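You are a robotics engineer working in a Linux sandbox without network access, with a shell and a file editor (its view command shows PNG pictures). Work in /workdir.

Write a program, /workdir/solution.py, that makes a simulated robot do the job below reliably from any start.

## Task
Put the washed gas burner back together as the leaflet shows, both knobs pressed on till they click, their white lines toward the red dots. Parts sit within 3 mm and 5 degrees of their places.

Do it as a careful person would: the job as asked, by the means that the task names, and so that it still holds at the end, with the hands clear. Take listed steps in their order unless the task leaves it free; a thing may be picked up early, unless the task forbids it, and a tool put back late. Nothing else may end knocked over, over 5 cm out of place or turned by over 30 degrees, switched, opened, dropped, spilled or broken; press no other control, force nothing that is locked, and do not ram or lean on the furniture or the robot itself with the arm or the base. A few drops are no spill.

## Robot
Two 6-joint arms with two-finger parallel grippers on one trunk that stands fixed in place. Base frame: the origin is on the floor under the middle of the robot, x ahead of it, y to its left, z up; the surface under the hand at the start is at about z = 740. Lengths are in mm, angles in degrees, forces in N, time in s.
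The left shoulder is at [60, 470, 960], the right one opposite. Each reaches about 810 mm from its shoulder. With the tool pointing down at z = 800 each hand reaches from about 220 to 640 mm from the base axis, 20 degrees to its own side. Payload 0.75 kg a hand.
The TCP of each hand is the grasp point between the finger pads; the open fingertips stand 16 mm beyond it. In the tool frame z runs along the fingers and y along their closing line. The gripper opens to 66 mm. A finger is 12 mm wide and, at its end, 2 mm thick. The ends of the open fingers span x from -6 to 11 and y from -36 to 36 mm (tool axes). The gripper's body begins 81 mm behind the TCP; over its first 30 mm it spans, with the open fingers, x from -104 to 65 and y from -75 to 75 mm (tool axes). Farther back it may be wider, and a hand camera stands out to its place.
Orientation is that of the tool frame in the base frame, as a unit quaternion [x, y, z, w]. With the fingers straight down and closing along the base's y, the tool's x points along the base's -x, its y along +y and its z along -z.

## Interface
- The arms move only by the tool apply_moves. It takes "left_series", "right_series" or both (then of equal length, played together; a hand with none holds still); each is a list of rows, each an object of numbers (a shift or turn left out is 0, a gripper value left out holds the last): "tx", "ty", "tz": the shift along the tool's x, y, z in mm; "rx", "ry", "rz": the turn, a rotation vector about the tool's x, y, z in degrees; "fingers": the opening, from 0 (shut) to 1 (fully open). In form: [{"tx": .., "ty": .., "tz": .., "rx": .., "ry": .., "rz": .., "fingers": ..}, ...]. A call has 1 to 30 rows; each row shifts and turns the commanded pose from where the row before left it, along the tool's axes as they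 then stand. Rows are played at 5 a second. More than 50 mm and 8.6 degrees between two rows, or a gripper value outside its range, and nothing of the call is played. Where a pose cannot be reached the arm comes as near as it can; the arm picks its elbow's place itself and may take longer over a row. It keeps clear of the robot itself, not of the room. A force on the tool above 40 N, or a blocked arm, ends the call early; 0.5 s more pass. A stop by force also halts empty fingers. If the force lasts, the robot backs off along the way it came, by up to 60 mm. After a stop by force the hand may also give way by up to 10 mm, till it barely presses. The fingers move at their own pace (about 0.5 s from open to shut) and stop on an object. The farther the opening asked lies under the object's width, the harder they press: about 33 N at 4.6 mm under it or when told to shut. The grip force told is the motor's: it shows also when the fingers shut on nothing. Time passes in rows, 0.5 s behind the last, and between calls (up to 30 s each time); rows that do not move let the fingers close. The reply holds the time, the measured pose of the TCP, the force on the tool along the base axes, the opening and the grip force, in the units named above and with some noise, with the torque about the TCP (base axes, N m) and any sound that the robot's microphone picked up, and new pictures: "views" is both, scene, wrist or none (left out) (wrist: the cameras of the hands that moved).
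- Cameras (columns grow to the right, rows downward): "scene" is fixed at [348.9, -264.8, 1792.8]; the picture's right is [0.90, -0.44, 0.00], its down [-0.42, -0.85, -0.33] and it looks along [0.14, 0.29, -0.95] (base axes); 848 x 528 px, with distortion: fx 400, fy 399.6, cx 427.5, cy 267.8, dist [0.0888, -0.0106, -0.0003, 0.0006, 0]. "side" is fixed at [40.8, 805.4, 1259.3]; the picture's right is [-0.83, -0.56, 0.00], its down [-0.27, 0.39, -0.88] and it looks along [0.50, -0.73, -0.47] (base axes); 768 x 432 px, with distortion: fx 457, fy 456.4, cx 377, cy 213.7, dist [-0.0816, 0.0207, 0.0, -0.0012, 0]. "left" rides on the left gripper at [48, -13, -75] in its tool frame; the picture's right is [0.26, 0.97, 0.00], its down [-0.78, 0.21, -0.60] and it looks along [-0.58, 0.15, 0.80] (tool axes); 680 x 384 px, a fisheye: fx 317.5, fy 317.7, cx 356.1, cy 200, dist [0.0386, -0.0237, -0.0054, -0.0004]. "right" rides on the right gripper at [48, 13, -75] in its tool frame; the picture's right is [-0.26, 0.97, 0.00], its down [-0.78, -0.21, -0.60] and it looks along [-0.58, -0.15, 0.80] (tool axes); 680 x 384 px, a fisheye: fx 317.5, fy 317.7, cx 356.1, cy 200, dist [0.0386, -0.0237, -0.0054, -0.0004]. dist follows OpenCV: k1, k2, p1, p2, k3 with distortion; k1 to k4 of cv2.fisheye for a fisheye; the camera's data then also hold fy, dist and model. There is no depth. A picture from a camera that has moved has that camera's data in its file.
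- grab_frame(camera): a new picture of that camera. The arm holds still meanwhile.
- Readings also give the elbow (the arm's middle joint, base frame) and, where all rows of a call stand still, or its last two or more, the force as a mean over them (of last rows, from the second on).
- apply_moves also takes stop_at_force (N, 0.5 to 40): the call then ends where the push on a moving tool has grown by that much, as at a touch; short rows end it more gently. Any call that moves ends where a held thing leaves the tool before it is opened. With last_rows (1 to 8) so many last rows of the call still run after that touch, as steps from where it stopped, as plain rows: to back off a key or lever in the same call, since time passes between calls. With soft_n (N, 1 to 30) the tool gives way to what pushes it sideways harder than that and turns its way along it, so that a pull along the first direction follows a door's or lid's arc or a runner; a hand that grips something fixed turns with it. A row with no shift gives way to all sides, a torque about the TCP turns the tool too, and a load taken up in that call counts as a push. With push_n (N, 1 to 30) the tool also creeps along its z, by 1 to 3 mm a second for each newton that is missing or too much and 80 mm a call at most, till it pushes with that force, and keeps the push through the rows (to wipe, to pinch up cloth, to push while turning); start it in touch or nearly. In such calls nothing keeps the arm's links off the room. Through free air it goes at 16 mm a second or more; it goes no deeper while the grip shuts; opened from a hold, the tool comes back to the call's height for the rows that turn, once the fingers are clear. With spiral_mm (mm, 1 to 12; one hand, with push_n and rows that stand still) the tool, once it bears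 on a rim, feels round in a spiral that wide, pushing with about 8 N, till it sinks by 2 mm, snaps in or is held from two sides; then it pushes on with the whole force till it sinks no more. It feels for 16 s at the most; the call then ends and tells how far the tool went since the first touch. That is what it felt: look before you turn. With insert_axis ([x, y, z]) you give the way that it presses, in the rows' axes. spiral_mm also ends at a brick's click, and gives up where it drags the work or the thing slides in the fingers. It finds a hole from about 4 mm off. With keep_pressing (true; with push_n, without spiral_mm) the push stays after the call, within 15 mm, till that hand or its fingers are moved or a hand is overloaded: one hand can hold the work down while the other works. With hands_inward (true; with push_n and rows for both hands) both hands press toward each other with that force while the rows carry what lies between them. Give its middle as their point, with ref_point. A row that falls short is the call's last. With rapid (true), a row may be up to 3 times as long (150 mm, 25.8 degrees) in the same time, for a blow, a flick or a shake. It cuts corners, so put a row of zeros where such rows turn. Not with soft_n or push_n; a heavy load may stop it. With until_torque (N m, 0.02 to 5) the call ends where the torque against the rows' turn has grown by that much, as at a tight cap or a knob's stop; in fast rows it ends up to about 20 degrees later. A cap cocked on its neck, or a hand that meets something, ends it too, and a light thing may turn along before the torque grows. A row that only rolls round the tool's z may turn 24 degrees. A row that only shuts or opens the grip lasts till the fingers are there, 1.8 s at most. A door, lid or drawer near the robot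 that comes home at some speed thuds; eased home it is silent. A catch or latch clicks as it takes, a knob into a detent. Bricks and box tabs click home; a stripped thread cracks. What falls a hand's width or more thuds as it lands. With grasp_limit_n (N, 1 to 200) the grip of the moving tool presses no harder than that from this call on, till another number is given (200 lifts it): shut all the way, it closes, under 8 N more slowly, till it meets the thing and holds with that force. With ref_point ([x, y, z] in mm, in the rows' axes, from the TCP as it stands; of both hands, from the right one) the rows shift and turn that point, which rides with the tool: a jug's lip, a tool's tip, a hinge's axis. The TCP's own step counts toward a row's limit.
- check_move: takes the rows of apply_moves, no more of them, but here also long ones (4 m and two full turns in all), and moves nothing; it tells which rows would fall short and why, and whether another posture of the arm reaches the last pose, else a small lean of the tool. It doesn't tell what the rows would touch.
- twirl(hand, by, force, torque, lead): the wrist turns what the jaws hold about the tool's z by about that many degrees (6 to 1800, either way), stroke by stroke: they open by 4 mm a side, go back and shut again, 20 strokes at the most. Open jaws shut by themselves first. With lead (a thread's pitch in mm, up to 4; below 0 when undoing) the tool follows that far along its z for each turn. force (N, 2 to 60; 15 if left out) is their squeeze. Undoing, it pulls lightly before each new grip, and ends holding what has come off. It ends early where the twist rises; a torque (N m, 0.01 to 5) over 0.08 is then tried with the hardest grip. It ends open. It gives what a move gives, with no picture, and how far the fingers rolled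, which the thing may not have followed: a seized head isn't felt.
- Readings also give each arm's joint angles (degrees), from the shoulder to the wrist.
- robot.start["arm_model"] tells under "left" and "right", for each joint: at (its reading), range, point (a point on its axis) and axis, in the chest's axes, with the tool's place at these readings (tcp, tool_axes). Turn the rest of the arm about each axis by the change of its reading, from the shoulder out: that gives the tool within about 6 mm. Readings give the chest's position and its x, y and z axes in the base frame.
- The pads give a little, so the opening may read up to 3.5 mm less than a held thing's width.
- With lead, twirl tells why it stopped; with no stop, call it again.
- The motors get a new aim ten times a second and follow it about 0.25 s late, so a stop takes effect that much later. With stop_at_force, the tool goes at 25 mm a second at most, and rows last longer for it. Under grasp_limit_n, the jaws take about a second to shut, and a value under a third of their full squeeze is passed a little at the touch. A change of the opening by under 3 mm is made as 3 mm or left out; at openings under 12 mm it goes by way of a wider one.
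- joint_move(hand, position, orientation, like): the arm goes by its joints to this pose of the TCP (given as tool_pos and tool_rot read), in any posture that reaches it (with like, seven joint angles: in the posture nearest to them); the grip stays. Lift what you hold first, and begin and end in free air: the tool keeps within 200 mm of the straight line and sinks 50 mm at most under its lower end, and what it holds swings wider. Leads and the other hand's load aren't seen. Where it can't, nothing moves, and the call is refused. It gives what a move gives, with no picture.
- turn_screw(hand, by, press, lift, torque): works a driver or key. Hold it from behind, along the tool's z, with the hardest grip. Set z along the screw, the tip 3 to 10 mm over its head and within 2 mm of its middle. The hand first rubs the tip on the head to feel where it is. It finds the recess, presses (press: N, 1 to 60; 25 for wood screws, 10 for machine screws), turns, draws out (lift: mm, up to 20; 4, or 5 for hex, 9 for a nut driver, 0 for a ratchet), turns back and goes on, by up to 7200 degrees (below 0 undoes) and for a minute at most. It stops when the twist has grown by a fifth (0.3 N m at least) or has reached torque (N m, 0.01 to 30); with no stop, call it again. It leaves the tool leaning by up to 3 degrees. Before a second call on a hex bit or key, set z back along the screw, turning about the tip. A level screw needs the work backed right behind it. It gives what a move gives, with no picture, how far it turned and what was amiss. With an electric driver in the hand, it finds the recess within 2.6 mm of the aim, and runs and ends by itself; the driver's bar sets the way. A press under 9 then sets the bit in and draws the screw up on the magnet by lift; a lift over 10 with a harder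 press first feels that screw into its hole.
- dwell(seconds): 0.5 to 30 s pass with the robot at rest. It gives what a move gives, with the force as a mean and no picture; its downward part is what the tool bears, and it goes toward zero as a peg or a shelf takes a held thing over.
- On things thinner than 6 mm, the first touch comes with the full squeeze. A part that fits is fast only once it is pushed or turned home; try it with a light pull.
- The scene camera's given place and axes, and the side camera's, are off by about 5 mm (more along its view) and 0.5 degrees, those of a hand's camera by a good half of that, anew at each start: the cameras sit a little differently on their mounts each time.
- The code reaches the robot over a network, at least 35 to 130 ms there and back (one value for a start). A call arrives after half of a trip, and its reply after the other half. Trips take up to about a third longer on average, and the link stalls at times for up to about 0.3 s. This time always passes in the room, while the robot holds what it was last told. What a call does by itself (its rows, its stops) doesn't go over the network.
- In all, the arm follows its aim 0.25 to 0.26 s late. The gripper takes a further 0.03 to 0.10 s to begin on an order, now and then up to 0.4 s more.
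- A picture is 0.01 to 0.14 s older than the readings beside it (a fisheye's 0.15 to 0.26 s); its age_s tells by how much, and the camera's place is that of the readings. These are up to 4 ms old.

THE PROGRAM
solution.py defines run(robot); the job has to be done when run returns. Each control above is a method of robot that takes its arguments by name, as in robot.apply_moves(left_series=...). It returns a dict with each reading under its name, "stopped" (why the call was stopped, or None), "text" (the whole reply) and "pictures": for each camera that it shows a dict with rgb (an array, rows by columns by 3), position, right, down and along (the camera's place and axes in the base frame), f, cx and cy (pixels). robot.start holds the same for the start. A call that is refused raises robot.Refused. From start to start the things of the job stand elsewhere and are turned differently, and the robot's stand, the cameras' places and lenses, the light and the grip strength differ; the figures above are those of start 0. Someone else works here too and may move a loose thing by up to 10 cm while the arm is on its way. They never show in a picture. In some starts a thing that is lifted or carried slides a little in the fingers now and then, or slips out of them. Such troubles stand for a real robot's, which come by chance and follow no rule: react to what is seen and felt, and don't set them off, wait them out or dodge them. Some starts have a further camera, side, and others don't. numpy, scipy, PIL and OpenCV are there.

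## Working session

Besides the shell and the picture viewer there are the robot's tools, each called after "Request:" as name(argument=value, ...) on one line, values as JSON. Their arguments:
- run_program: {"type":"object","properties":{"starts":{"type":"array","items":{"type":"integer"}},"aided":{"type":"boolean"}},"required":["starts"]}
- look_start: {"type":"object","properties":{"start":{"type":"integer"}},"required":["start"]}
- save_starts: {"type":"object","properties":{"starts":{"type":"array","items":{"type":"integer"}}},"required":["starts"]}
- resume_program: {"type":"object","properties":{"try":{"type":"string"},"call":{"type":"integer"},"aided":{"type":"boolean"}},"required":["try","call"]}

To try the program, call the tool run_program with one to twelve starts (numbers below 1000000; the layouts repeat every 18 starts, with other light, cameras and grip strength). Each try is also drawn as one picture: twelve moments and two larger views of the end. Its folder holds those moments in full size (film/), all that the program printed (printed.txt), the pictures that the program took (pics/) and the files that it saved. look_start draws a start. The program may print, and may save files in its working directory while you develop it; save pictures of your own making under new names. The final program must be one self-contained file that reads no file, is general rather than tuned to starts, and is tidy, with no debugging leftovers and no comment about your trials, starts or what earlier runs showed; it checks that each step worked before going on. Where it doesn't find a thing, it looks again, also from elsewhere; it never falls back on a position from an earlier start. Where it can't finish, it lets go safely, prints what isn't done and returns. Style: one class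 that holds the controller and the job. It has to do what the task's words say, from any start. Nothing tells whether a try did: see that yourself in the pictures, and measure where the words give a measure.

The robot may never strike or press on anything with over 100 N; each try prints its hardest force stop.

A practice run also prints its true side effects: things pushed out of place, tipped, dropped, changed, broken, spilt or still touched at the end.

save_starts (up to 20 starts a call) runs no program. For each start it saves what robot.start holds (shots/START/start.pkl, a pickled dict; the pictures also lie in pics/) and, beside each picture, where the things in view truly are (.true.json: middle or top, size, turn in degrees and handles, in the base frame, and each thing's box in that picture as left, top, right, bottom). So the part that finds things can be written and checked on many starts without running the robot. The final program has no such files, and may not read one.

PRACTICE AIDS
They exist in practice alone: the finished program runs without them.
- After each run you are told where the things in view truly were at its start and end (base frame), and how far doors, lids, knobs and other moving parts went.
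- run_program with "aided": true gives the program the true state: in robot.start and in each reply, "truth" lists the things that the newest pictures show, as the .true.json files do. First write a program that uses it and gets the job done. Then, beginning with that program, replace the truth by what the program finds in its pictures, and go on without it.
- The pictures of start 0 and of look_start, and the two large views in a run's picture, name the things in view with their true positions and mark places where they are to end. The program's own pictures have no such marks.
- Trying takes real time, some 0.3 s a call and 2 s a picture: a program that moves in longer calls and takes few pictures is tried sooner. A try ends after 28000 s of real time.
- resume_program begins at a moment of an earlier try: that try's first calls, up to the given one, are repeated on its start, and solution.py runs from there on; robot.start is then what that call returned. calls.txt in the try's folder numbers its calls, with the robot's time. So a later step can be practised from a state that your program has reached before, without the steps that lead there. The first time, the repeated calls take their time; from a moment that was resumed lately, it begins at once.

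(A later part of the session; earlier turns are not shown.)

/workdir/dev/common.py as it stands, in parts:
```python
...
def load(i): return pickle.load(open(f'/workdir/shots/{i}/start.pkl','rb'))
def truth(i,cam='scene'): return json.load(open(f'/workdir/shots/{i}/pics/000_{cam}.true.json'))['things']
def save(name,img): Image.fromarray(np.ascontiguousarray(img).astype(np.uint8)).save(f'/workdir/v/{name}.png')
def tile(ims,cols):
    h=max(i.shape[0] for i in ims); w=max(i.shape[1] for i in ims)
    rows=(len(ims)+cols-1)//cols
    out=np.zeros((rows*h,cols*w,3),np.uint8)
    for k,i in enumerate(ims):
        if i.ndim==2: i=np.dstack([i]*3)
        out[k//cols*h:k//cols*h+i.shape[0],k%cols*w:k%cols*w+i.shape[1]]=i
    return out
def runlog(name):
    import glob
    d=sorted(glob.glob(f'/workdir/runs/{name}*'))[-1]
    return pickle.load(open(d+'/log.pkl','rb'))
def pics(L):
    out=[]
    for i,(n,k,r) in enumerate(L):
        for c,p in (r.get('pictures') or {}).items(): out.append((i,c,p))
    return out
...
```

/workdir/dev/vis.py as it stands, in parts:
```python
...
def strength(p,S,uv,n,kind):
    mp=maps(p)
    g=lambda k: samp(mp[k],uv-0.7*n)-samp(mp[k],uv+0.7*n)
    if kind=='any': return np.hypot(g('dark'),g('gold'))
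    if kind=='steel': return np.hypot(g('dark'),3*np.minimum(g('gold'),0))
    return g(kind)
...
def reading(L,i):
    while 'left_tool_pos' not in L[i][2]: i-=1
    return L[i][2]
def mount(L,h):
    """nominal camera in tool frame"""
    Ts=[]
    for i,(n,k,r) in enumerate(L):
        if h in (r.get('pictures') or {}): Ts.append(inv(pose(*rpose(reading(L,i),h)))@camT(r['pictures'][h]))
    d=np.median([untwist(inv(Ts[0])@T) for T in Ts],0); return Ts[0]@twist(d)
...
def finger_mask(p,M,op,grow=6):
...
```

```bash
cd /workdir/dev; cat fitbase.py t2.py errmodel2.py fitparts.py x3.py x2.py; ls ../runs/*/pics | head -30; ls ../v
```

```text
from common import *
from vis import *
np.set_printoptions(precision=2,suppress=True,linewidth=170)
par=dict(sr=100,sl=13.5,sw=7.5,sh=16,rx=-112,ry=56,rr=3.7,px=-140.5,pr=2.6,ph=15,dr=1.6,dd=28.5,ny=15.5,nr=4.2,nh=33,nb=21,ch=0.6)
def make(q):
    ms=[box(q['sr']-q['sl'],q['sr']+q['sl'],q['sw'],0,q['sh'],'dark',pose(R=Rz(a))) for a in (45,135,225,315)]
    for s in (1,-1):
        ms.append(disc(q['rr'],(q['rx'],s*q['ry'],0.1),'red'))
        ms.append(lathe([(0,0),(q['pr'],0),(q['pr'],q['ph']-q['ch']),(q['pr']-q['ch'],q['ph']),(0,q['ph'])],'gold',(q['px'],s*q['ry'],0),n=16))
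        ms.append(lathe([(0,q['nb']),(q['nr'],q['nb']),(q['nr'],q['nh']-q['ch']),(q['nr']-q['ch'],q['nh']),(0,q['nh'])],'gold',(0,s*q['ny'],0),n=16))
        for a in (90,135): ms.append(disc(q['dr'],np.array([q['px'],s*q['ry'],0.1])+Rz(a)@[q['dd'],0,0],'dark'))
    ms.append(lathe([(0,0),(36,0),(36,14),(32,q['nb']-1),(0,q['nb']-1)],None))
    return ms
def views_of(name):
    L=runlog(name); t=[t for t in L[0][2]['truth'] if t['name']=='boiling ring'][0]
    R=Rz(t['yaw']+90); B=pose(np.array([*t['centre'][:2],809])+R@[19,0,0],R); V=[]
    for i,c,p in pics(L):
        if c not in('left','right') or i==0: continue
        r=reading(L,i); M=mount(L,c); mask=finger_mask(p,M,r[c+'_opening'])
        V.append(dict(p=p,i=i,h=c,r=r,M=M,B=B,mask=mask,Tn=inv(camT(p))@B,run=name))
    return V
if __name__=='__main__':
    V=views_of('003_start3')+views_of('003_start13'); ms=make(par)
    for v in V:
        v['T']=coarse(v['p'],v['Tn'],ms,v['mask'],span=30,rolls=(-4,-2,0,2,4))
        v['T']=marks(v['p'],v['T'],ms,v['mask'],(15,15,15,4,4,4))
        v['T'],v['q'],v['S'],_=fit(v['p'],v['T'],ms,(10,10,10,2,2,2),mask=v['mask'],reaches=(4,3))
    W=[v for v in V if v['r'][v['h']+'_opening']>60][::2]
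    bundle(W,make,par,[k for k in par if k not in('sr','ch')],rounds=6)
    ims=[]
    for v in W[0:30:8]:
        im=draw(v['p'],v['S'],1); e=cv2.Canny((v['mask']*255).astype(np.uint8),50,100); im[e>0]=(0,128,255); ims.append(im)
    save('a',tile(ims,2))
    ms=make(par)
    for v in V:
        v['T']=marks(v['p'],v['T'],ms,v['mask'],(15,15,15,4,4,4))
        v['T'],v['q'],v['S'],v['H']=fit(v['p'],v['T'],ms,(10,10,10,3,3,3),mask=v['mask'],reaches=(3,2,1.5,1.5))
    print(np.array([v['q'] for v in V]))
    pickle.dump((par,[{k:v[k] for k in v if k not in('p','mask','r')}|{'r':{k:x for k,x in v['r'].items() if k!='pictures'}} for v in V]),open('base.pkl','wb'))
from fitbase import *
_,V0=pickle.load(open('base.pkl','rb'))
par={k:v*0.98 for k,v in pickle.load(open('basepar.pkl','rb')).items()}; print({k:round(v,2) for k,v in par.items()})
V=views_of('003_start3')+views_of('003_start13'); ms=make(par)
for v in V:
    T=coarse(v['p'],v['Tn'],ms,v['mask'],span=30,rolls=(-4,-2,0,2,4))
    T=marks(v['p'],T,ms,v['mask'],(15,15,15,4,4,4))
    v['T'],v['q'],v['S'],v['H']=fit(v['p'],T,ms,(10,10,10,3,3,3),mask=v['mask'],reaches=(3,2,1.5,1.5))
print(np.array([v['q'] for v in V]))
pickle.dump((par,[{k:v[k] for k in v if k not in('p','mask','r')}|{'r':{k:x for k,x in v['r'].items() if k!='pictures'}} for v in V]),open('base2.pkl','wb'))
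exec(open('errmodel.py').read().split('for run in')[0].replace('base.pkl','base2.pkl'))
for run in ('003_start3','003_start13'):
  L=runlog(run)
  for h in ('left','right'):
    W=[v for v in V if v['run']==run and v['h']==h and v['q']>0.8]
    for v in W:
        v['C']=v['B']@inv(v['T']); v['tool']=pose(*rpose(v['r'],h)); v['qr']=qread(v['r'],h); v['g']=grav(h,v['qr'])
        v['tool']=camT(L[v['i']][2]['pictures'][h])@inv(v['M'])
        prev=[r for n,k,r in L[:v['i']] if n=='apply_moves'][-2]; v['mv']=v['qr']-qread(prev,h)
        A=np.stack([untwist(inv(v['C']@inv(v['M']))@v['B']@inv(v['T']@twist(e*1e-3))@inv(v['M']))/1e-3 for e in np.eye(6)],1)
        v['cov']=A@np.linalg.inv(v['H']/0.5**2+np.eye(6)*1e-3)@A.T
        v['Wm']=np.linalg.inv(np.linalg.cholesky(v['cov']+np.diag([.3,.3,.3,.08,.08,.08])**2))
    def model(x,v,mode):
        dq=x[:6]+(mode>0)*x[27:33]*v['g']+(mode>1)*(x[6:12]*np.tanh(v['g']/0.03)+x[21:27]*np.tanh(v['mv']/0.3))
        T=pose(*fk(h,v['qr']+dq))@inv(pose(*fk(h,v['qr'])))@v['tool']
        return twist(np.r_[x[15:18],0,0,0])@T@twist(np.r_[x[12:15],x[18:21]])
    for mode in (0,1,2):
        raw=lambda x: np.array([untwist(inv(model(x,v,mode))@v['C']@inv(v['M'])) for v in W])
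        def res(x):
            return np.r_[np.concatenate([v['Wm']@r for v,r in zip(W,raw(x))]),x[:6]/3,x[6:12]/1,x[12:15]/3,x[15:18]/2,x[18:21]/0.3,x[21:27]/1,x[27:33]/1]
        s=least_squares(res,np.zeros(33),loss='soft_l1'); x=s.x; r=raw(x)
        print(run,h,mode,len(W),'chi %.2f'%s.fun[:-33].std(),'rms',r.std(0),'off',x[:6],'mount',x[12:15],x[18:21],'base',x[15:18])
        if mode==2: print('     sag',x[27:33],'sign',x[6:12],'hyst',x[21:27],'meas sd',np.median([np.sqrt(np.diag(v['cov'])) for v in W],0))
from common import *
from vis import *
import sys
np.set_printoptions(precision=2,suppress=True,linewidth=170)
def slab(outline,half,kind):
    """outline: list of (left point, right point) pairs in (x,z), bottom to top"""
    rings=[]
    for (a,b),y in zip(outline,half):
        rings.append([[a[0],-y,a[1]],[b[0],-y,b[1]],[b[0],y,b[1]],[a[0],y,a[1]]])
    r=np.array(rings,float); r=np.concatenate([[r[0].mean(0)+(r[0]-r[0].mean(0))*1e-3],r,[r[-1].mean(0)+(r[-1]-r[-1].mean(0))*1e-3]])
    return mesh(r,kind)
PAR={'drip bowl':dict(rh=36,t=2,rb=64,e=1.5,ri=73),
'mixer tube':dict(R=8,H=22,c=0.7),
'burner head':dict(rs=33,zf=32,tf=3,rr=33,zr=41,rp=12,c=1,rd=42,dd=3.5,a=0),
'flame ring':dict(ri=33.5,rt=47,zc=9,H=13),
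'burner crown':dict(H=26,c=0.8),
'burner cap':dict(rs=12,z0=7,c=1.5,c2=1.5),
'gas knob':dict(zs=4,rb=15.5,rt=15,c=1,l0=1,l1=14,w=1.5),
'pan prong':dict(w=10,t=4.5,za=73,zt=80,ze=89,xk=3,zc=87,xc=4,hl=14,hw=8,hh=18)}
def make(name,q):
    if name=='drip bowl': return [lathe([(q['rh'],0),(q['rb'],0),(75,17-q['e']),(75,17),(q['ri'],17),(q['rb']-1,q['t']),(q['rh'],q['t'])],'dark',n=48,closed=True)]
    if name=='mixer tube': return [lathe([(0,0),(q['R']-q['c'],0),(q['R'],q['c']),(q['R'],22-q['c']),(q['R']-q['c'],22),(0,22)],'gold',n=24)]
    if name=='burner head':
        z=q['zf']+q['tf']
        return [lathe([(0,0),(q['rs'],0),(q['rs'],q['zf']),(50,q['zf']),(50,z),(q['rr'],z),(q['rr'],q['zr']-1),(q['rr']-1,q['zr']),(q['rr']-3,q['zr']),(q['rr']-4,q['zr']-1),(q['rr']-4,z),(q['rp'],z),(q['rp'],53-q['c']),(q['rp']-q['c'],53),(0,53)],'steel',n=40)]+[disc(q['dd'],Rz(q['a']+a)@[q['rd'],0,z+0.1],'dark') for a in range(0,360,60)]
    if name=='flame ring': return [lathe([(q['ri'],0),(51,0),(51,q['zc']),(q['rt'],q['H']),(q['ri'],q['H'])],'gold',n=48,closed=True)]
    if name=='burner crown': return [lathe([(0,0),(19,0),(19,q['H']-q['c']),(19-q['c'],q['H']),(0,q['H'])],'gold')]
    if name=='burner cap': return [lathe([(0,0),(q['rs'],0),(q['rs'],q['z0']),(22-q['c2'],q['z0']),(22,q['z0']+q['c2']),(22,16-q['c']),(22-q['c'],16),(0,16)],'dark')]
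    if name=='gas knob': return [lathe([(0,0),(19,0),(19,q['zs']),(q['rb'],q['zs']+1),(q['rt'],24-q['c']),(q['rt']-q['c'],24),(0,24)],'dark'),box(q['l0'],q['l1'],q['w'],24,24.15,'white',pose(R=Rz(90)))]
    if name=='pan prong':
        w=q['w']
        return [slab([((-w,0),(w,0)),((-w,q['za']),(w,q['za'])),((-w,q['za']+.01),(w,q['zc'])),((-q['xk'],q['za']+8),(q['xc'],93)),((-w-.01,q['za']+.02),(-q['xk'],93)),((w-66,q['zt']),(w-66,q['ze']))][:2]+[((-w,q['za']+.01),(w,q['zc'])),((-w,q['za']+.02),(q['xc'],93)),((-w-.01,q['za']+.03),(-w,q['zk'] if 'zk' in q else 92)),((w-66,q['zt']),(w-66,q['ze']))],[q['t']]*6,'dark'),box(-q['hl'],q['hl'],q['hw'],-1,q['hh'],None)]
if __name__=='__main__':
    L=runlog('004'); TH=L[0][2]['truth']; P=[p for p in pics(L) if p[0]>0]
    use={'drip bowl':[(10,0),(11,0),(12,0)],'mixer tube':[(13,0),(14,0),(15,1),(16,1)],'burner head':[(17,0),(18,0),(19,0)],'flame ring':[(25,0),(26,0),(27,0)],'burner crown':[(28,0),(29,0),(30,0),(27,0),(32,0),(33,0)],'burner cap':[(30,0),(31,0),(32,0)],'gas knob':[(13,1),(14,1),(17,0),(17,1),(19,0)],'pan prong':[(33,0),(34,0),(35,0),(36,0),(37,0),(33,2),(34,2)]}
    ims=[]
    for name in use:
        if len(sys.argv)>1 and not any(a in name for a in sys.argv[1:]): continue
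        V=[]; par=PAR[name]
        for j,k in use[name]:
            i,c,p=P[j]; t=[t for t in TH if t['name']==name][k]; R=Rz(t['yaw'])
            O=pose(np.array([*t['centre'][:2],744])+(R@[23,0,0] if 'prong' in name else 0),R)
            mask=finger_mask(p,mount(L,c),66,3); ms=make(name,par)
            T=coarse(p,inv(camT(p))@O,ms,mask,span=44,rolls=(0,))
            T,q,S,H=fit(p,T,ms,(10,10,10,2,2,5),mask=mask,reaches=(8,6,4,3))
            V.append(dict(p=p,T=T,T0=T,mask=mask,sig=(10,10,10,1,1,3)))
        print(name,end=' ')
        import io,contextlib
        f=io.StringIO()
        with contextlib.redirect_stdout(f): bundle(V,lambda q:make(name,q),par,[k for k in par if k not in('hl','hw','hh')],rounds=8,psig=1.0)
        print(f.getvalue().split('\n')[-2],[round(v['q'],2) for v in V])
        for v in V[:2] if len(sys.argv)<2 else V:
            uv=v['S']['uv']
            if len(uv)==0: continue
            c=(uv.max(0)+uv.min(0))/2; r=(uv.max(0)-uv.min(0)).max()/2+10; im=np.pad(draw(v['p'],v['S'],4),((600,600),(600,600),(0,0))); a=((c-r)*4+600).astype(int); b=((c+r)*4+600).astype(int)
            ims.append(cv2.resize(im[a[1]:b[1],a[0]:b[0]][::-1,::-1],(330,330),interpolation=cv2.INTER_AREA))
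    save('a',tile(ims,4))
def run(robot):
    x=X(robot)
    TH=robot.start['truth']
    def look(h,c,yaw,lean,dist,up=60,off=0):
        sg=1 if h=='left' else -1
        R=down(yaw,lean); p=np.array(c)-(R@np.array([-0.58,0.15*sg,0.8]))*dist-R@[48,-13*sg,-75]+R@[off,0,0]
        if not okq(ik(h,p,R)): print('skip',c,yaw,lean); return
        if up:
            p0,R0=x.cmd[h]
            x.go(h,[p0[0],p0[1],max(p0[2],880)],R0); x.go(h,[p[0],p[1],max(p[2],880)],R)
        x.go(h,p,R,hold=1); x.snap(h)
    try:
        x.go('left',[330,470,1000],down()); x.go('right',[330,-470,1000],down())
        x.snap('scene')
        x.go('right',[380,-40,960],down())
        x.go('left',[380,250,1000],down(-90,20))
        for p,l in (([380,70,985],54),([380,40,975],54),([380,130,1020],54)):
            x.go('left',p,down(-90,l),hold=2); x.snap('left')
        x.go('left',[380,250,1000],down(-90,20))
        x.go('right',[380,-40,960],down(90))
        x.go('left',[380,70,985],down(-90,54),hold=2); x.snap('left')
        x.go('right',[380,-40,960],down(90),fingers=0,hold=5); x.snap('left')
        x.go('left',[380,250,1000],down(-90,20))
        x.go('right',[330,-470,1000],down(),fingers=1)
        x.go('left',[500,200,980],down(0,10))
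        for p,l in (([610,230,940],20),([610,130,940],20),([620,190,900],20),([600,90,900],25)):
            x.go('left',p,down(0,l),hold=1); x.snap('left')
        x.go('left',[500,250,950],down(0,0))
        for t in TH:
            n=t['name']; c=np.array(t['centre'])
            h='left' if c[1]>100 else 'right'
            if n in('mixer tube','gas knob'): V=[(0,0,135),(0,25,150),(-50,10,140)]
            elif n in('burner head',): V=[(0,0,175),(0,25,200),(-50,-15,170),(0,38,220)]
            elif n in('drip bowl',): V=[(0,0,200),(0,25,200),(-40,10,170)]
            else: continue
            for k,v in enumerate(V): look(h,c,*v,up=k==0)
        x.go('left',[330,470,1000],down())
        for t in TH:
            n=t['name']; c=np.array(t['centre'])
            if n in('flame ring',): V=[(0,0,170),(20,25,170),(30,-15,150)]
            elif n in('burner crown','burner cap'): V=[(0,0,135),(20,25,150),(0,35,170)]
            else: continue
            for k,v in enumerate(V): look('right',c,*v,up=k==0)
        c=np.array([t for t in TH if t['name']=='pan prong'][0]['centre'])
        for k,v in enumerate([(0,30,190),(0,0,200),(60,20,210),(90,20,220),(-20,25,220)]): look('right',c,*v,up=1)
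        x.go('right',[330,-470,1000],down())
    finally:
        x.dump()
def run(robot):
    x=X(robot)
    rng=np.random.default_rng(1)
    T=[t for t in robot.start['truth'] if t['name']=='boiling ring'][0]
    B=np.array(T['centre'])
    try:
        x.go('left',[330,470,1000],down()); x.go('right',[330,-470,1000],down())
        for h in ('left','right'):
            sg=1 if h=='left' else -1
            x.go(h,[400,sg*200,1000],down(-sg*30,10))
            views=[]
            while len(views)<22:
                yaw=rng.uniform(-130,60)*sg; lean=rng.uniform(-10,35); roll=rng.uniform(-12,12)
                R=down(yaw,lean,roll)
                look=R@np.array([-0.58,0.15*sg,0.8])
                aim=np.array([B[0]+rng.uniform(-70,0),B[1]+rng.uniform(-30,30),800])
                p=aim-look*rng.uniform(170,300)-R@[48,-13*sg,-75]
                if p[2]>890 and okq(ik(h,p,R)): views.append((yaw,p,R))
            views.sort(key=lambda v:v[0])
            for yaw,p,R in views:
                x.go(h,p,R,hold=2,step=30); x.snap(h)
            p=np.array([430,sg*80,900.]); R=down(-sg*45,15)
            x.go(h,p+[0,0,50],R); x.go(h,p,R,hold=2); x.snap(h)
            for d in ([1,0,0],[0,1,0],[0,0,1]):
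                for k in [2,4,6,8,10,8,6,4,2,0,-2,0]:
                    x.go(h,p+np.array(d)*k,R,hold=1)
                    if k in (10,-2,4): x.snap(h)
            for f in (0.6,0.3,0.12,0.0,1.0):
                x.go(h,p,R,fingers=f,hold=5); x.snap(h)
            x.go(h,[400,sg*200,1000],down(-sg*30,10))
            x.go(h,[330,sg*470,1000],down())
        x.snap('scene')
    finally:
        x.dump()
../runs/002_start0/pics:
000_left.json
000_left.png
000_right.json
000_right.png
000_scene.json
000_scene.png
000_side.json
000_side.png
004_right.json
004_right.png
007_left.json
007_left.png
009_left.json
009_left.png
011_left.json
011_left.png
013_left.json
013_left.png
016_left.json
016_left.png
019_left.json
019_left.png
021_left.json
021_left.png
024_left.json
024_left.png
026_left.json
026_left.png
029_left.json
a.png
b.png
leaf.png
sc0.png
sc1.png
sc2.png
```

View /workdir/start0/pics/000_scene.png

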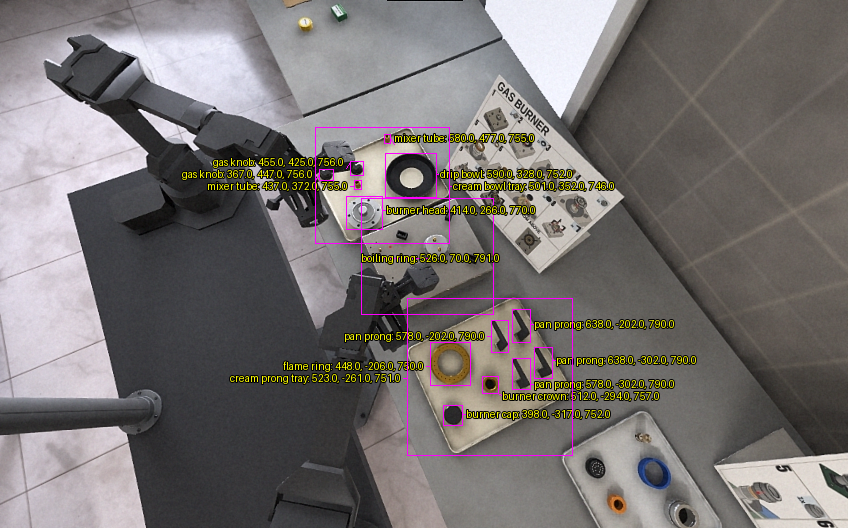

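View /workdir/v/leaf.png

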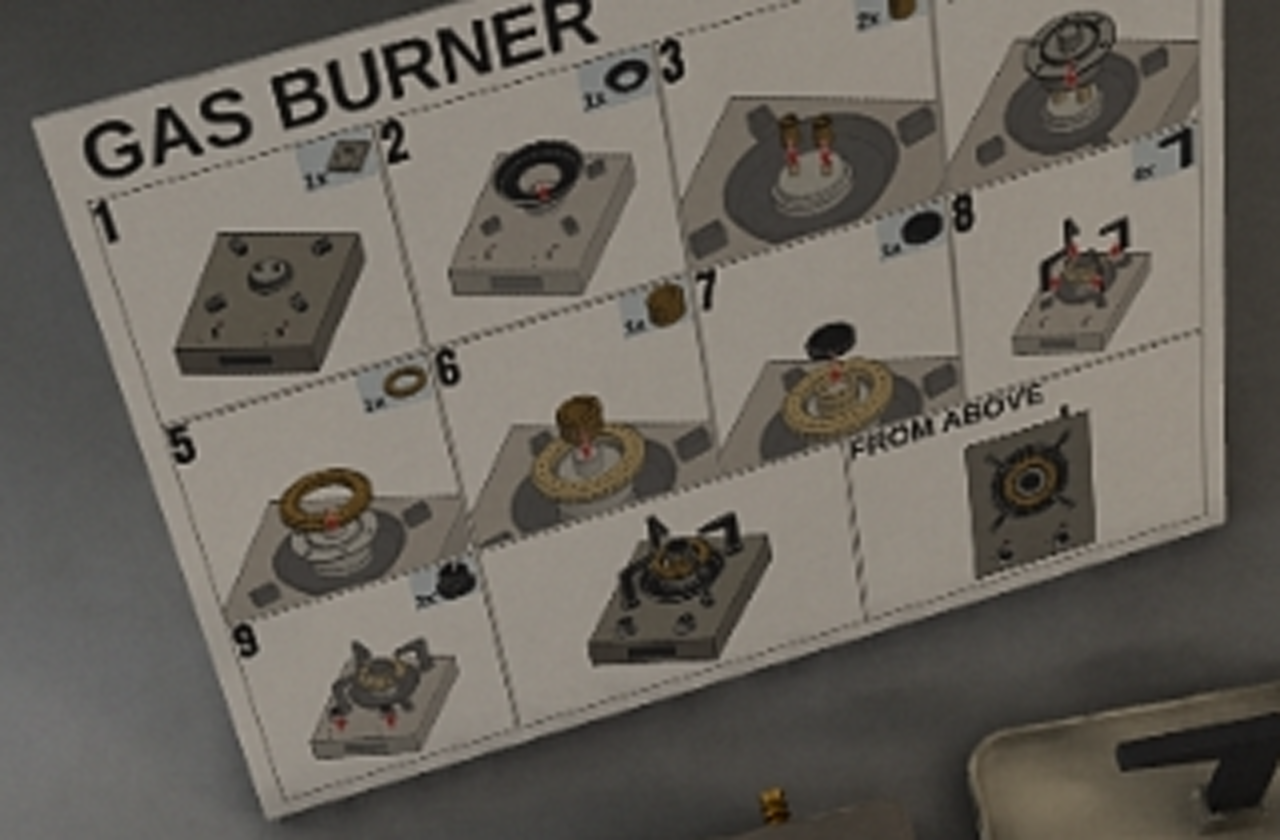

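```bash
cd /workdir/dev; sed -i "s/    if kind=='any'/    if kind=='white': return -g('dark')\n    if kind=='any'/" vis.py; python fitparts.py knob prong; python - <<'E'
from common import *
for i in range(18):
    T=truth(i); print(i,' '.join('%s(%d,%d,%d|%d)'%(t['name'].split()[-1][:4],*t['centre'],t['yaw']) for t in T if abs(t['centre'][1])<620 and t['name'].split()[-1] in('ring','bowl','head','tube','knob','crown','cap','prong')))
E
```

```text
gas knob 7 2 rms 0.19 q 0.49 zs=3.91 rb=15.55 rt=14.97 c=2.93 l0=0.72 l1=13.58 w=1.64 [np.float64(0.95), np.float64(0.39), 0, np.float64(0.2), np.float64(0.9)]
pan prong 7 6 rms 0.18 q 0.77 w=10.04 t=4.34 za=73.44 zt=80.71 ze=89.64 xk=3.00 zc=87.76 xc=4.57 [np.float64(0.89), np.float64(0.92), np.float64(0.91), np.float64(0.78), np.float64(0.86), np.float64(0.62), np.float64(0.38)]
0 ring(526,70,791|-91) bowl(590,328,752|6) tube(437,372,755|122) tube(580,477,755|-45) head(414,266,770|167) ring(448,-206,750|-90) crow(512,-294,757|-177) cap(398,-317,752|37) pron(578,-202,790|-90) pron(638,-202,790|-90) pron(578,-302,790|-90) pron(638,-302,790|-90) knob(367,447,756|42) knob(455,425,756|-88)
1 ring(467,96,791|-93) bowl(510,370,752|-90) tube(331,425,755|106) tube(626,351,751|173) head(326,303,770|-179) ring(405,-163,750|-174) crow(443,-257,757|173) cap(326,-273,752|3) pron(508,-134,790|-93) pron(567,-137,790|-93) pron(502,-234,790|-93) pron(562,-237,790|-93) knob(349,500,756|43) knob(407,475,756|-90)
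2 ring(539,-57,791|-93) bowl(621,218,752|-87) tube(595,342,755|-87) tube(634,365,755|-122) head(440,163,770|-145) ring(439,-278,750|-62) crow(542,-426,757|-117) cap(554,-301,752|43) pron(605,-270,790|-90) pron(665,-270,790|-90) pron(605,-370,790|-90) pron(665,-370,790|-90) knob(416,321,756|101) knob(513,318,756|-87)
3 ring(475,-8,791|-90) bowl(506,264,752|-85) tube(437,370,755|21) tube(556,371,755|101) head(355,184,770|7) ring(375,-248,750|-144) crow(363,-381,757|-79) cap(298,-367,753|-110) pron(504,-227,790|-93) pron(564,-230,790|-93) pron(499,-326,790|-93) pron(558,-330,790|-93) knob(298,316,756|154) knob(364,380,756|-42)
4 ring(475,111,791|-88) bowl(560,370,752|-90) tube(540,495,755|-90) tube(587,512,755|14) head(415,304,770|-178) ring(435,-145,750|155) crow(503,-264,757|-128) cap(357,-264,753|59) pron(549,-147,790|-85) pron(609,-142,790|-85) pron(557,-247,790|-85) pron(617,-242,790|-85) knob(440,421,756|7) knob(457,475,756|-90)
5 ring(489,1,791|-87) bowl(556,256,752|-91) tube(542,357,755|149) tube(622,376,755|-83) head(383,223,770|-6) ring(413,-254,750|-24) crow(504,-382,757|1) cap(350,-368,753|162) pron(555,-220,790|-90) pron(615,-220,790|-90) pron(555,-320,790|-90) pron(615,-320,790|-90) knob(394,352,756|-137) knob(455,362,756|-91)
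6 ring(470,-47,791|-92) bowl(526,225,752|-12) tube(329,289,755|-115) tube(538,343,755|-92) head(343,200,770|-92) ring(393,-275,750|-94) crow(461,-424,757|176) cap(376,-401,752|-176) pron(505,-270,790|-90) pron(565,-270,790|-90) pron(505,-370,790|-90) pron(565,-370,790|-90) knob(322,331,756|-92) knob(394,328,756|-92)
7 ring(475,107,791|-84) bowl(520,377,752|-88) tube(467,493,755|89) tube(538,489,755|-120) head(348,370,770|125) ring(423,-97,750|180) crow(481,-240,757|-79) cap(359,-232,752|20) pron(526,-120,790|-91) pron(586,-122,790|-91) pron(523,-220,790|-91) pron(583,-222,790|-91) knob(341,476,756|-88) knob(413,478,756|-88)
8 ring(465,55,791|-93) bowl(510,320,752|-90) tube(490,445,755|-90) tube(697,283,751|-140) head(339,279,770|-123) ring(401,-223,750|81) crow(437,-326,757|-85) cap(352,-333,752|-85) pron(506,-186,790|-85) pron(566,-181,790|-85) pron(514,-285,790|-85) pron(574,-281,790|-85) knob(335,425,756|-90) knob(407,425,756|-90)
9 ring(443,-56,791|-87) bowl(512,224,752|-92) tube(443,328,755|-23) tube(544,104,751|113) head(348,200,770|-151) ring(340,-308,750|-167) crow(447,-320,757|179) cap(347,-430,752|-76) pron(505,-312,790|-93) pron(565,-315,790|-93) pron(501,-412,790|-93) pron(561,-415,790|-93) knob(340,334,756|-92) knob(394,335,756|-100)
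10 ring(450,-32,791|-92) bowl(504,220,752|-91) tube(486,346,755|-91) tube(709,258,751|172) head(320,224,770|161) ring(427,-291,750|-65) crow(317,-361,757|-47) cap(414,-410,752|-39) pron(512,-308,790|-92) pron(572,-309,790|-92) pron(510,-408,790|-92) pron(570,-409,790|-92) knob(330,328,756|-91) knob(391,326,756|92)
11 ring(568,65,791|-89) bowl(624,315,752|-90) tube(480,370,755|26) tube(637,442,755|-170) head(474,290,770|-90) ring(455,-194,750|-100) crow(536,-315,757|-164) cap(450,-309,752|-20) pron(616,-181,790|-96) pron(676,-188,790|-96) pron(605,-281,790|-96) pron(665,-288,790|-96) knob(429,443,756|-144) knob(573,444,756|-19)
12 ring(469,100,791|-92) bowl(520,351,752|3) tube(357,429,755|-32) tube(677,428,751|-168) head(354,316,770|-134) ring(384,-130,750|-90) crow(440,-217,757|180) cap(371,-268,752|100) pron(514,-126,790|-90) pron(574,-126,790|-90) pron(513,-226,790|-90) pron(573,-226,790|-90) knob(303,443,756|18) knob(443,488,756|-63)
13 ring(461,-37,791|-88) bowl(506,223,752|-88) tube(483,347,755|-88) tube(582,322,755|89) head(325,208,770|12) ring(361,-278,750|-66) crow(449,-406,757|138) cap(484,-342,752|-2) pron(524,-294,790|-90) pron(584,-293,790|-90) pron(525,-394,790|-90) pron(585,-393,790|-90) knob(356,316,756|-37) knob(435,347,756|6)
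14 ring(422,133,791|-90) bowl(510,370,752|-90) tube(332,291,755|25) tube(628,429,751|-130) head(322,385,770|-100) ring(434,-99,750|-166) crow(437,-227,757|-63) cap(335,-221,752|144) pron(523,-121,790|-91) pron(583,-122,790|-91) pron(522,-221,790|-91) pron(582,-222,790|-91) knob(335,475,756|-90) knob(401,486,756|-136)
15 ring(443,55,791|-85) bowl(513,306,752|-91) tube(412,360,755|-6) tube(657,373,751|4) head(362,283,770|-91) ring(378,-156,750|77) crow(442,-323,757|-118) cap(322,-330,752|26) pron(505,-170,790|-90) pron(565,-170,790|-90) pron(505,-270,790|-90) pron(565,-270,790|-90) knob(343,386,756|55) knob(448,424,756|-95)
16 ring(430,58,791|-82) bowl(513,311,752|-13) tube(487,449,755|-94) tube(623,479,751|-65) head(319,330,770|87) ring(419,-187,750|-68) crow(409,-303,757|-47) cap(321,-332,752|118) pron(508,-200,790|-91) pron(568,-201,790|-91) pron(506,-300,790|-91) pron(565,-301,790|-91) knob(309,450,756|-148) knob(437,438,756|-12)
17 ring(470,-37,791|-85) bowl(530,218,752|165) tube(387,295,755|111) tube(690,222,751|28) head(321,201,770|-86) ring(362,-313,750|-87) crow(400,-429,757|-97) cap(450,-214,753|31) pron(505,-270,790|-90) pron(565,-270,790|-90) pron(505,-370,790|-90) pron(565,-371,790|-90) knob(325,325,756|-60) knob(410,347,756|-93)
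```

View /workdir/v/a.png

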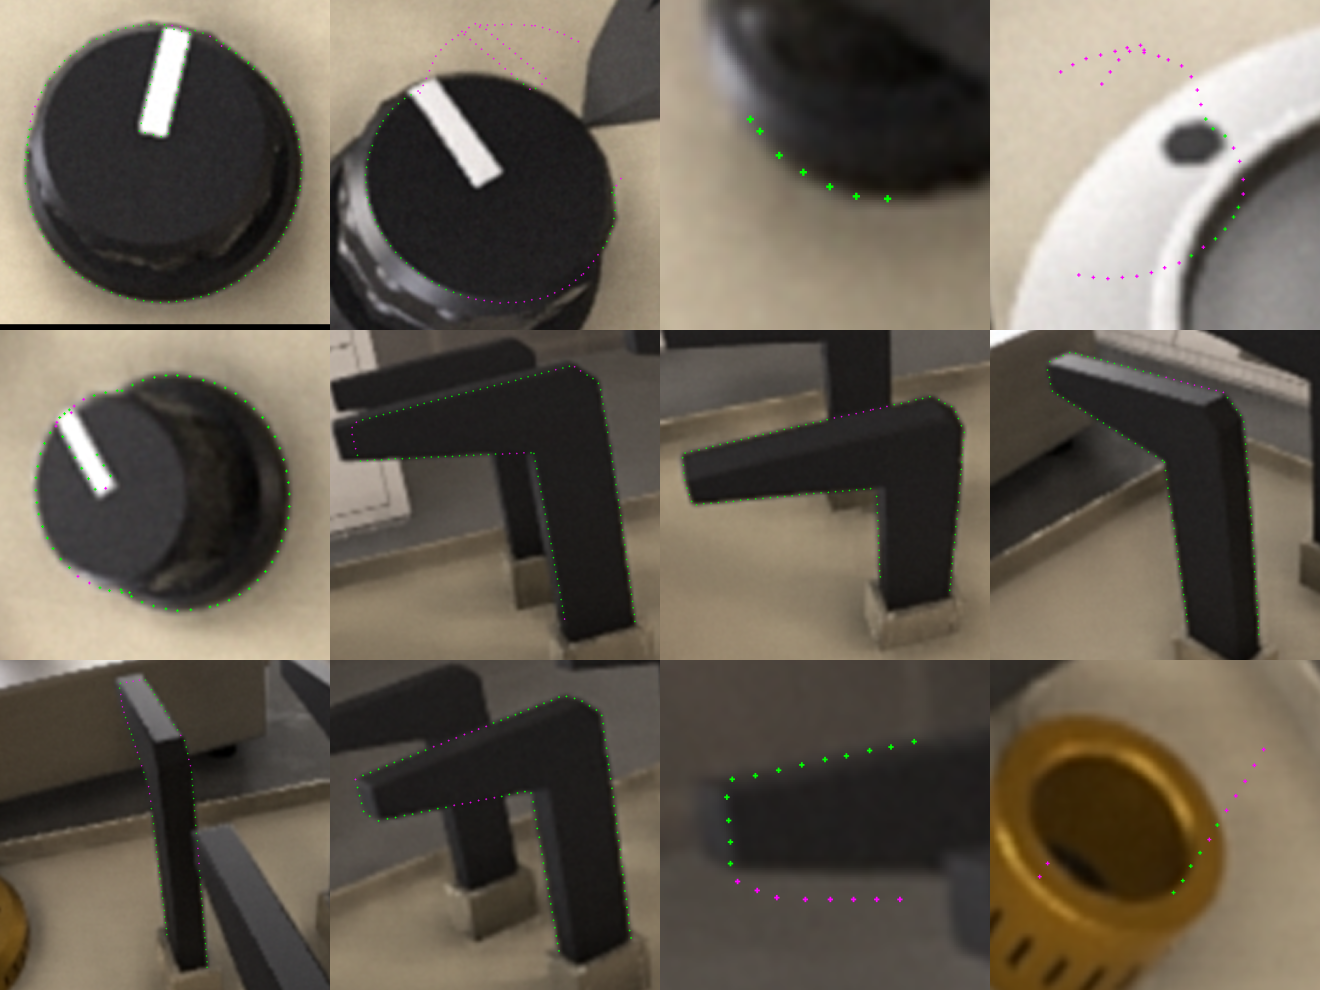

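```bash
cd /workdir/dev; python - <<'E'
from common import *
np.set_printoptions(precision=4,suppress=True,linewidth=170)
s=load(0); print(s.keys()); print(s['arm_model']['left']); print({k:v for k,v in s['pictures']['left'].items() if k!='rgb'})
print(s['left_tool_pos'],s['left_tool_rot'],s['left_joint angles'])
for t in truth(0): print(t)
for i in range(18):
    s=load(i); T=truth(i)
    print(i,s['chest position'],[ (t['name'],t['centre'],t['size'],t['yaw']) for t in T if 'tray' in t['name'] or 'leaf' in t['name']])
ims=[cv2.resize(load(i)['pictures']['scene']['rgb'],(424,264),interpolation=cv2.INTER_AREA) for i in range(18)]
save('a',tile(ims,4))
E
```

```text
dict_keys(['stopped', 'text', 'clock', 'left_tool_pos', 'left_tool_rot', 'left_contact_force', 'left_moment', 'left_opening', 'left_finger_force', 'left_joint angles', 'left_elbow', 'right_tool_pos', 'right_tool_rot', 'right_contact_force', 'right_moment', 'right_opening', 'right_finger_force', 'right_joint angles', 'right_elbow', 'chest position', 'chest axes', 'pictures', 'arm_model'])
{'at': [50.06, 6.12, 0.0, 79.81, 0.03, 95.08, 49.83], 'range': [[-175.0, 175.0], [-104.0, 70.0], [0.0, 0.0], [2.0, 178.0], [-175.0, 175.0], [-105.0, 126.0], [-175.0, 175.0]], 'point': [[60.0, 470.0, -48.0], [60.0, 470.0, 0.0], [60.0, 470.0, 0.0], [118.5, 400.1, 291.9], [246.6, 247.1, 306.2], [310.7, 170.7, 313.3], [309.4, 172.0, 208.5]], 'axis': [[0.0, 0.0, -1.0], [0.7667, 0.642, 0.0], [0.0, 0.0, 0.0], [0.7667, 0.642, 0.0], [-0.6404, 0.7648, -0.0711], [0.7667, 0.642, -0.0006], [0.0117, -0.0131, 0.9998]], 'slides': [False, False, False, False, False, False, False], 'tcp': [308.4, 173.3, 113.5], 'tool_axes': [[-0.9999, 0.0032, 0.0109], [0.0033, 0.9999, 0.013], [-0.0109, 0.0131, -0.9999]]}
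{'position': array([ 261.9,  159.2, 1148.4]), 'right': array([-0.252 ,  0.9676,  0.0162]), 'down': array([0.7836, 0.1942, 0.5903]), 'along': array([ 0.568 ,  0.1614, -0.8071]), 'f': 317.5, 'cx': 356.1, 'cy': 200.0, 'fy': 317.7, 'dist': array([ 0.0386, -0.0237, -0.0054, -0.0004]), 'model': 'fisheye', 'age_s': 0.171}
[308.5, 173.2, 1073.5] [0.002, 1.0, 0.006, -0.005] [50.1, 6.1, 0.0, 79.8, 0.0, 95.1, 49.8]
{'name': 'boiling ring', 'centre': [526.0, 70.0, 791.0], 'size': [230.0, 302.0, 102.0], 'yaw': -91.0, 'tilt': 0, 'foot_top_z': [740.0, 842.0], 'box': [361, 198, 493, 314]}
{'name': 'drip bowl', 'centre': [590.0, 328.0, 752.0], 'size': [150.0, 150.0, 17.0], 'yaw': 6.0, 'tilt': 0, 'foot_top_z': [744.0, 761.0], 'box': [385, 153, 436, 197]}
{'name': 'mixer tube', 'centre': [437.0, 372.0, 755.0], 'size': [16.0, 16.0, 22.0], 'yaw': 122.0, 'tilt': 0, 'foot_top_z': [744.0, 766.0], 'box': [354, 180, 361, 189]}
{'name': 'mixer tube', 'centre': [580.0, 477.0, 755.0], 'size': [16.0, 16.0, 22.0], 'yaw': -45.0, 'tilt': 0, 'foot_top_z': [744.0, 766.0], 'box': [384, 134, 390, 143]}
{'name': 'burner head', 'centre': [414.0, 266.0, 770.0], 'size': [100.0, 100.0, 53.0], 'yaw': 167.0, 'tilt': 0, 'foot_top_z': [744.0, 797.0], 'box': [346, 196, 382, 229]}
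{'name': 'flame ring', 'centre': [448.0, -206.0, 750.0], 'size': [102.0, 102.0, 13.0], 'yaw': -90.0, 'tilt': 0, 'foot_top_z': [744.0, 757.0], 'box': [430, 342, 470, 385]}
{'name': 'burner crown', 'centre': [512.0, -294.0, 757.0], 'size': [38.0, 38.0, 26.0], 'yaw': -177.0, 'tilt': 0, 'foot_top_z': [744.0, 770.0], 'box': [482, 376, 498, 393]}
{'name': 'burner cap', 'centre': [398.0, -317.0, 752.0], 'size': [44.0, 44.0, 16.0], 'yaw': 37.0, 'tilt': 0, 'foot_top_z': [744.0, 760.0], 'box': [443, 405, 462, 425]}
{'name': 'pan prong', 'centre': [578.0, -202.0, 790.0], 'size': [66.0, 9.0, 93.0], 'yaw': -90.0, 'tilt': 2, 'foot_top_z': [742.0, 838.0], 'box': [491, 320, 508, 352]}
{'name': 'pan prong', 'centre': [638.0, -202.0, 790.0], 'size': [66.0, 9.0, 93.0], 'yaw': -90.0, 'tilt': 2, 'foot_top_z': [742.0, 838.0], 'box': [512, 309, 530, 342]}
{'name': 'pan prong', 'centre': [578.0, -302.0, 790.0], 'size': [66.0, 9.0, 93.0], 'yaw': -90.0, 'tilt': 2, 'foot_top_z': [742.0, 838.0], 'box': [512, 358, 530, 389]}
{'name': 'pan prong', 'centre': [638.0, -302.0, 790.0], 'size': [66.0, 9.0, 93.0], 'yaw': -90.0, 'tilt': 2, 'foot_top_z': [742.0, 838.0], 'box': [534, 347, 552, 378]}
{'name': 'gas knob', 'centre': [367.0, 447.0, 756.0], 'size': [38.0, 38.0, 24.0], 'yaw': 42.0, 'tilt': 0, 'foot_top_z': [744.0, 768.0], 'box': [319, 169, 333, 180]}
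{'name': 'gas knob', 'centre': [455.0, 425.0, 756.0], 'size': [38.0, 38.0, 24.0], 'yaw': -88.0, 'tilt': 0, 'foot_top_z': [744.0, 768.0], 'box': [350, 161, 363, 175]}
{'name': 'cream prong tray', 'centre': [523.0, -261.0, 751.0], 'size': [270.0, 330.0, 22.0], 'yaw': -90.0, 'tilt': 0, 'foot_top_z': [740.0, 762.0], 'box': [407, 298, 572, 455]}
{'name': 'cream bowl tray', 'centre': [501.0, 352.0, 746.0], 'size': [270.0, 330.0, 13.0], 'yaw': -88.0, 'tilt': 0, 'foot_top_z': [740.0, 753.0], 'box': [315, 127, 449, 243]}
0 [-0.0, 0.1, 960.0] [('cream prong tray', [523.0, -261.0, 751.0], [270.0, 330.0, 22.0], -90.0), ('cream bowl tray', [501.0, 352.0, 746.0], [270.0, 330.0, 13.0], -88.0)]
1 [0.0, -0.0, 960.0] [('cream bowl tray', [450.0, 400.0, 746.0], [270.0, 330.0, 13.0], -90.0), ('cream prong tray', [450.0, -191.0, 751.0], [270.0, 330.0, 22.0], -93.0)]
2 [0.0, -0.0, 959.9] []
3 [-0.2, 0.0, 959.9] [('cream bowl tray', [444.0, 288.0, 746.0], [270.0, 330.0, 13.0], -85.0), ('cream prong tray', [446.0, -283.0, 751.0], [270.0, 330.0, 22.0], -93.0)]
4 [0.1, 0.1, 960.0] [('cream prong tray', [499.0, -211.0, 751.0], [270.0, 330.0, 22.0], -85.0), ('cream bowl tray', [500.0, 400.0, 746.0], [270.0, 330.0, 13.0], -90.0)]
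5 [0.1, 0.0, 959.9] [('cream prong tray', [500.0, -280.0, 751.0], [270.0, 330.0, 22.0], -90.0), ('cream bowl tray', [496.0, 287.0, 746.0], [270.0, 330.0, 13.0], -91.0)]
6 [0.0, 0.1, 960.0] [('cream bowl tray', [435.0, 252.0, 746.0], [270.0, 330.0, 13.0], -92.0)]
7 [0.1, 0.0, 959.9] [('cream bowl tray', [459.0, 405.0, 746.0], [270.0, 330.0, 13.0], -88.0), ('cream prong tray', [469.0, -179.0, 751.0], [270.0, 330.0, 22.0], -91.0)]
8 [0.1, 0.0, 960.0] [('cream bowl tray', [450.0, 350.0, 746.0], [270.0, 330.0, 13.0], -90.0), ('cream prong tray', [456.0, -249.0, 751.0], [270.0, 330.0, 22.0], -85.0)]
9 [0.0, -0.1, 959.9] [('cream bowl tray', [453.0, 256.0, 746.0], [270.0, 330.0, 13.0], -92.0), ('cream prong tray', [447.0, -370.0, 751.0], [270.0, 330.0, 22.0], -93.0)]
10 [-0.1, -0.1, 960.0] [('cream bowl tray', [444.0, 251.0, 746.0], [270.0, 330.0, 13.0], -91.0), ('cream prong tray', [456.0, -366.0, 751.0], [270.0, 330.0, 22.0], -92.0)]
11 [0.1, 0.1, 959.8] [('cream bowl tray', [564.0, 345.0, 746.0], [270.0, 330.0, 13.0], -90.0), ('cream prong tray', [555.0, -234.0, 751.0], [270.0, 330.0, 22.0], -96.0)]
12 [-0.1, -0.0, 959.9] [('cream bowl tray', [444.0, 403.0, 746.0], [270.0, 330.0, 13.0], -89.0), ('cream prong tray', [458.0, -185.0, 751.0], [270.0, 330.0, 22.0], -90.0)]
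13 [-0.0, 0.1, 959.9] [('cream bowl tray', [446.0, 251.0, 746.0], [270.0, 330.0, 13.0], -88.0), ('cream prong tray', [470.0, -354.0, 751.0], [270.0, 330.0, 22.0], -90.0)]
14 [0.2, -0.2, 959.9] [('cream bowl tray', [450.0, 400.0, 746.0], [270.0, 330.0, 13.0], -90.0), ('cream prong tray', [467.0, -180.0, 751.0], [270.0, 330.0, 22.0], -91.0)]
15 [-0.2, 0.0, 960.1] [('cream prong tray', [450.0, -230.0, 751.0], [270.0, 330.0, 22.0], -90.0), ('cream bowl tray', [453.0, 337.0, 746.0], [270.0, 330.0, 13.0], -91.0)]
16 [0.1, -0.0, 959.8] [('cream bowl tray', [441.0, 357.0, 746.0], [270.0, 330.0, 13.0], -94.0), ('cream prong tray', [451.0, -258.0, 751.0], [270.0, 330.0, 22.0], -91.0)]
17 [-0.1, 0.0, 960.0] [('cream bowl tray', [449.0, 270.0, 746.0], [270.0, 330.0, 13.0], -93.0), ('cream prong tray', [450.0, -330.0, 751.0], [270.0, 330.0, 22.0], -90.0)]
```

View /workdir/v/a.png

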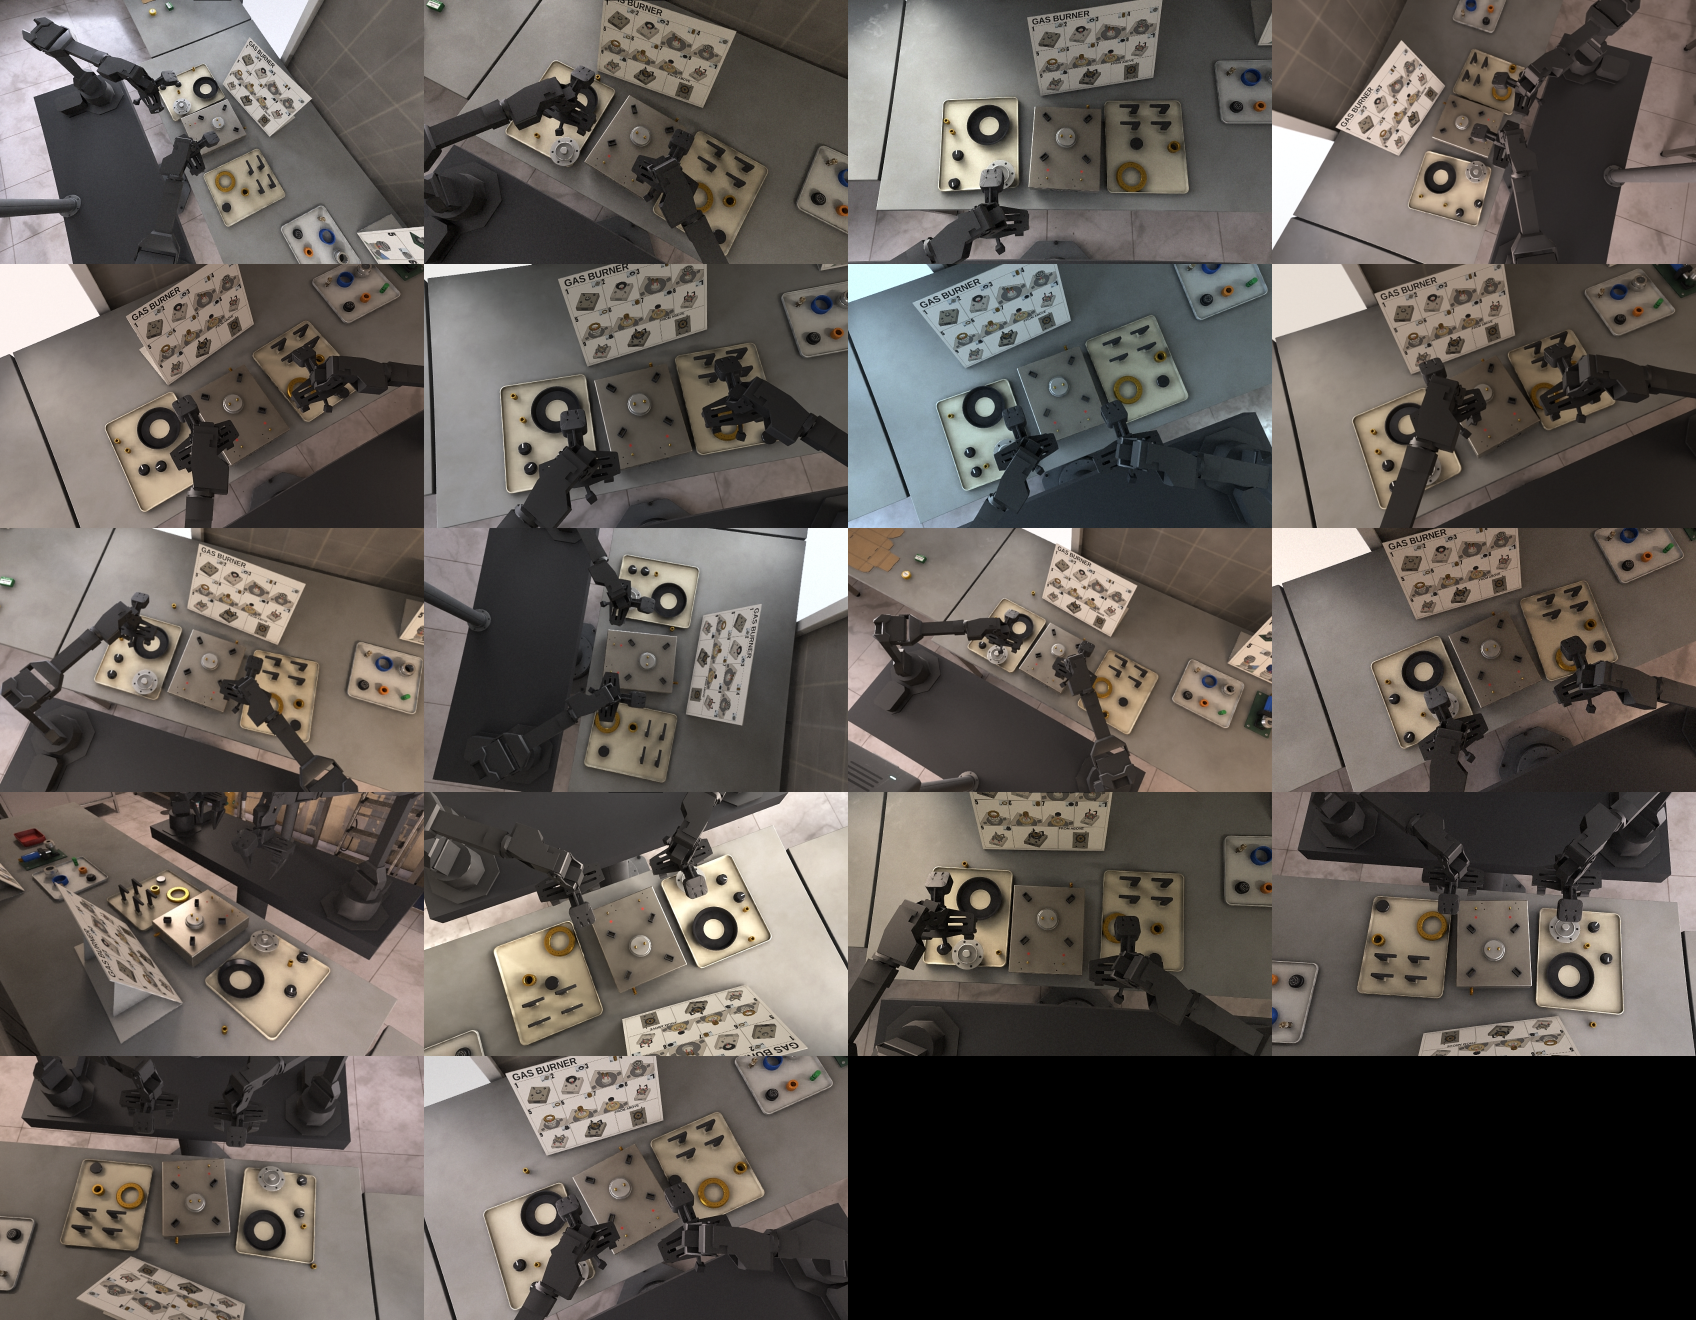

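```bash
cd /workdir/dev; python - <<'E'
from common import *
from vis import *
L=runlog('003_start3'); ims=[]
P=[(i,c,p) for i,c,p in pics(L) if c=='left' and i>0]
for i,c,p in P[-5:-1]+[P[3],P[10]]:
    op=reading(L,i)['left_opening']; print(i,op)
    im=(255*(p['rgb']/255.)**0.6).astype(np.uint8); m=finger_mask(p,mount(L,c),op,0); e=cv2.Canny((m*255).astype(np.uint8),50,100); im[e>0]=(0,128,255); ims.append(im)
save('a',tile(ims,2))
E
```

```text
100 39.9
102 20.1
104 7.9
106 0.0
11 66.0
25 66.0
```

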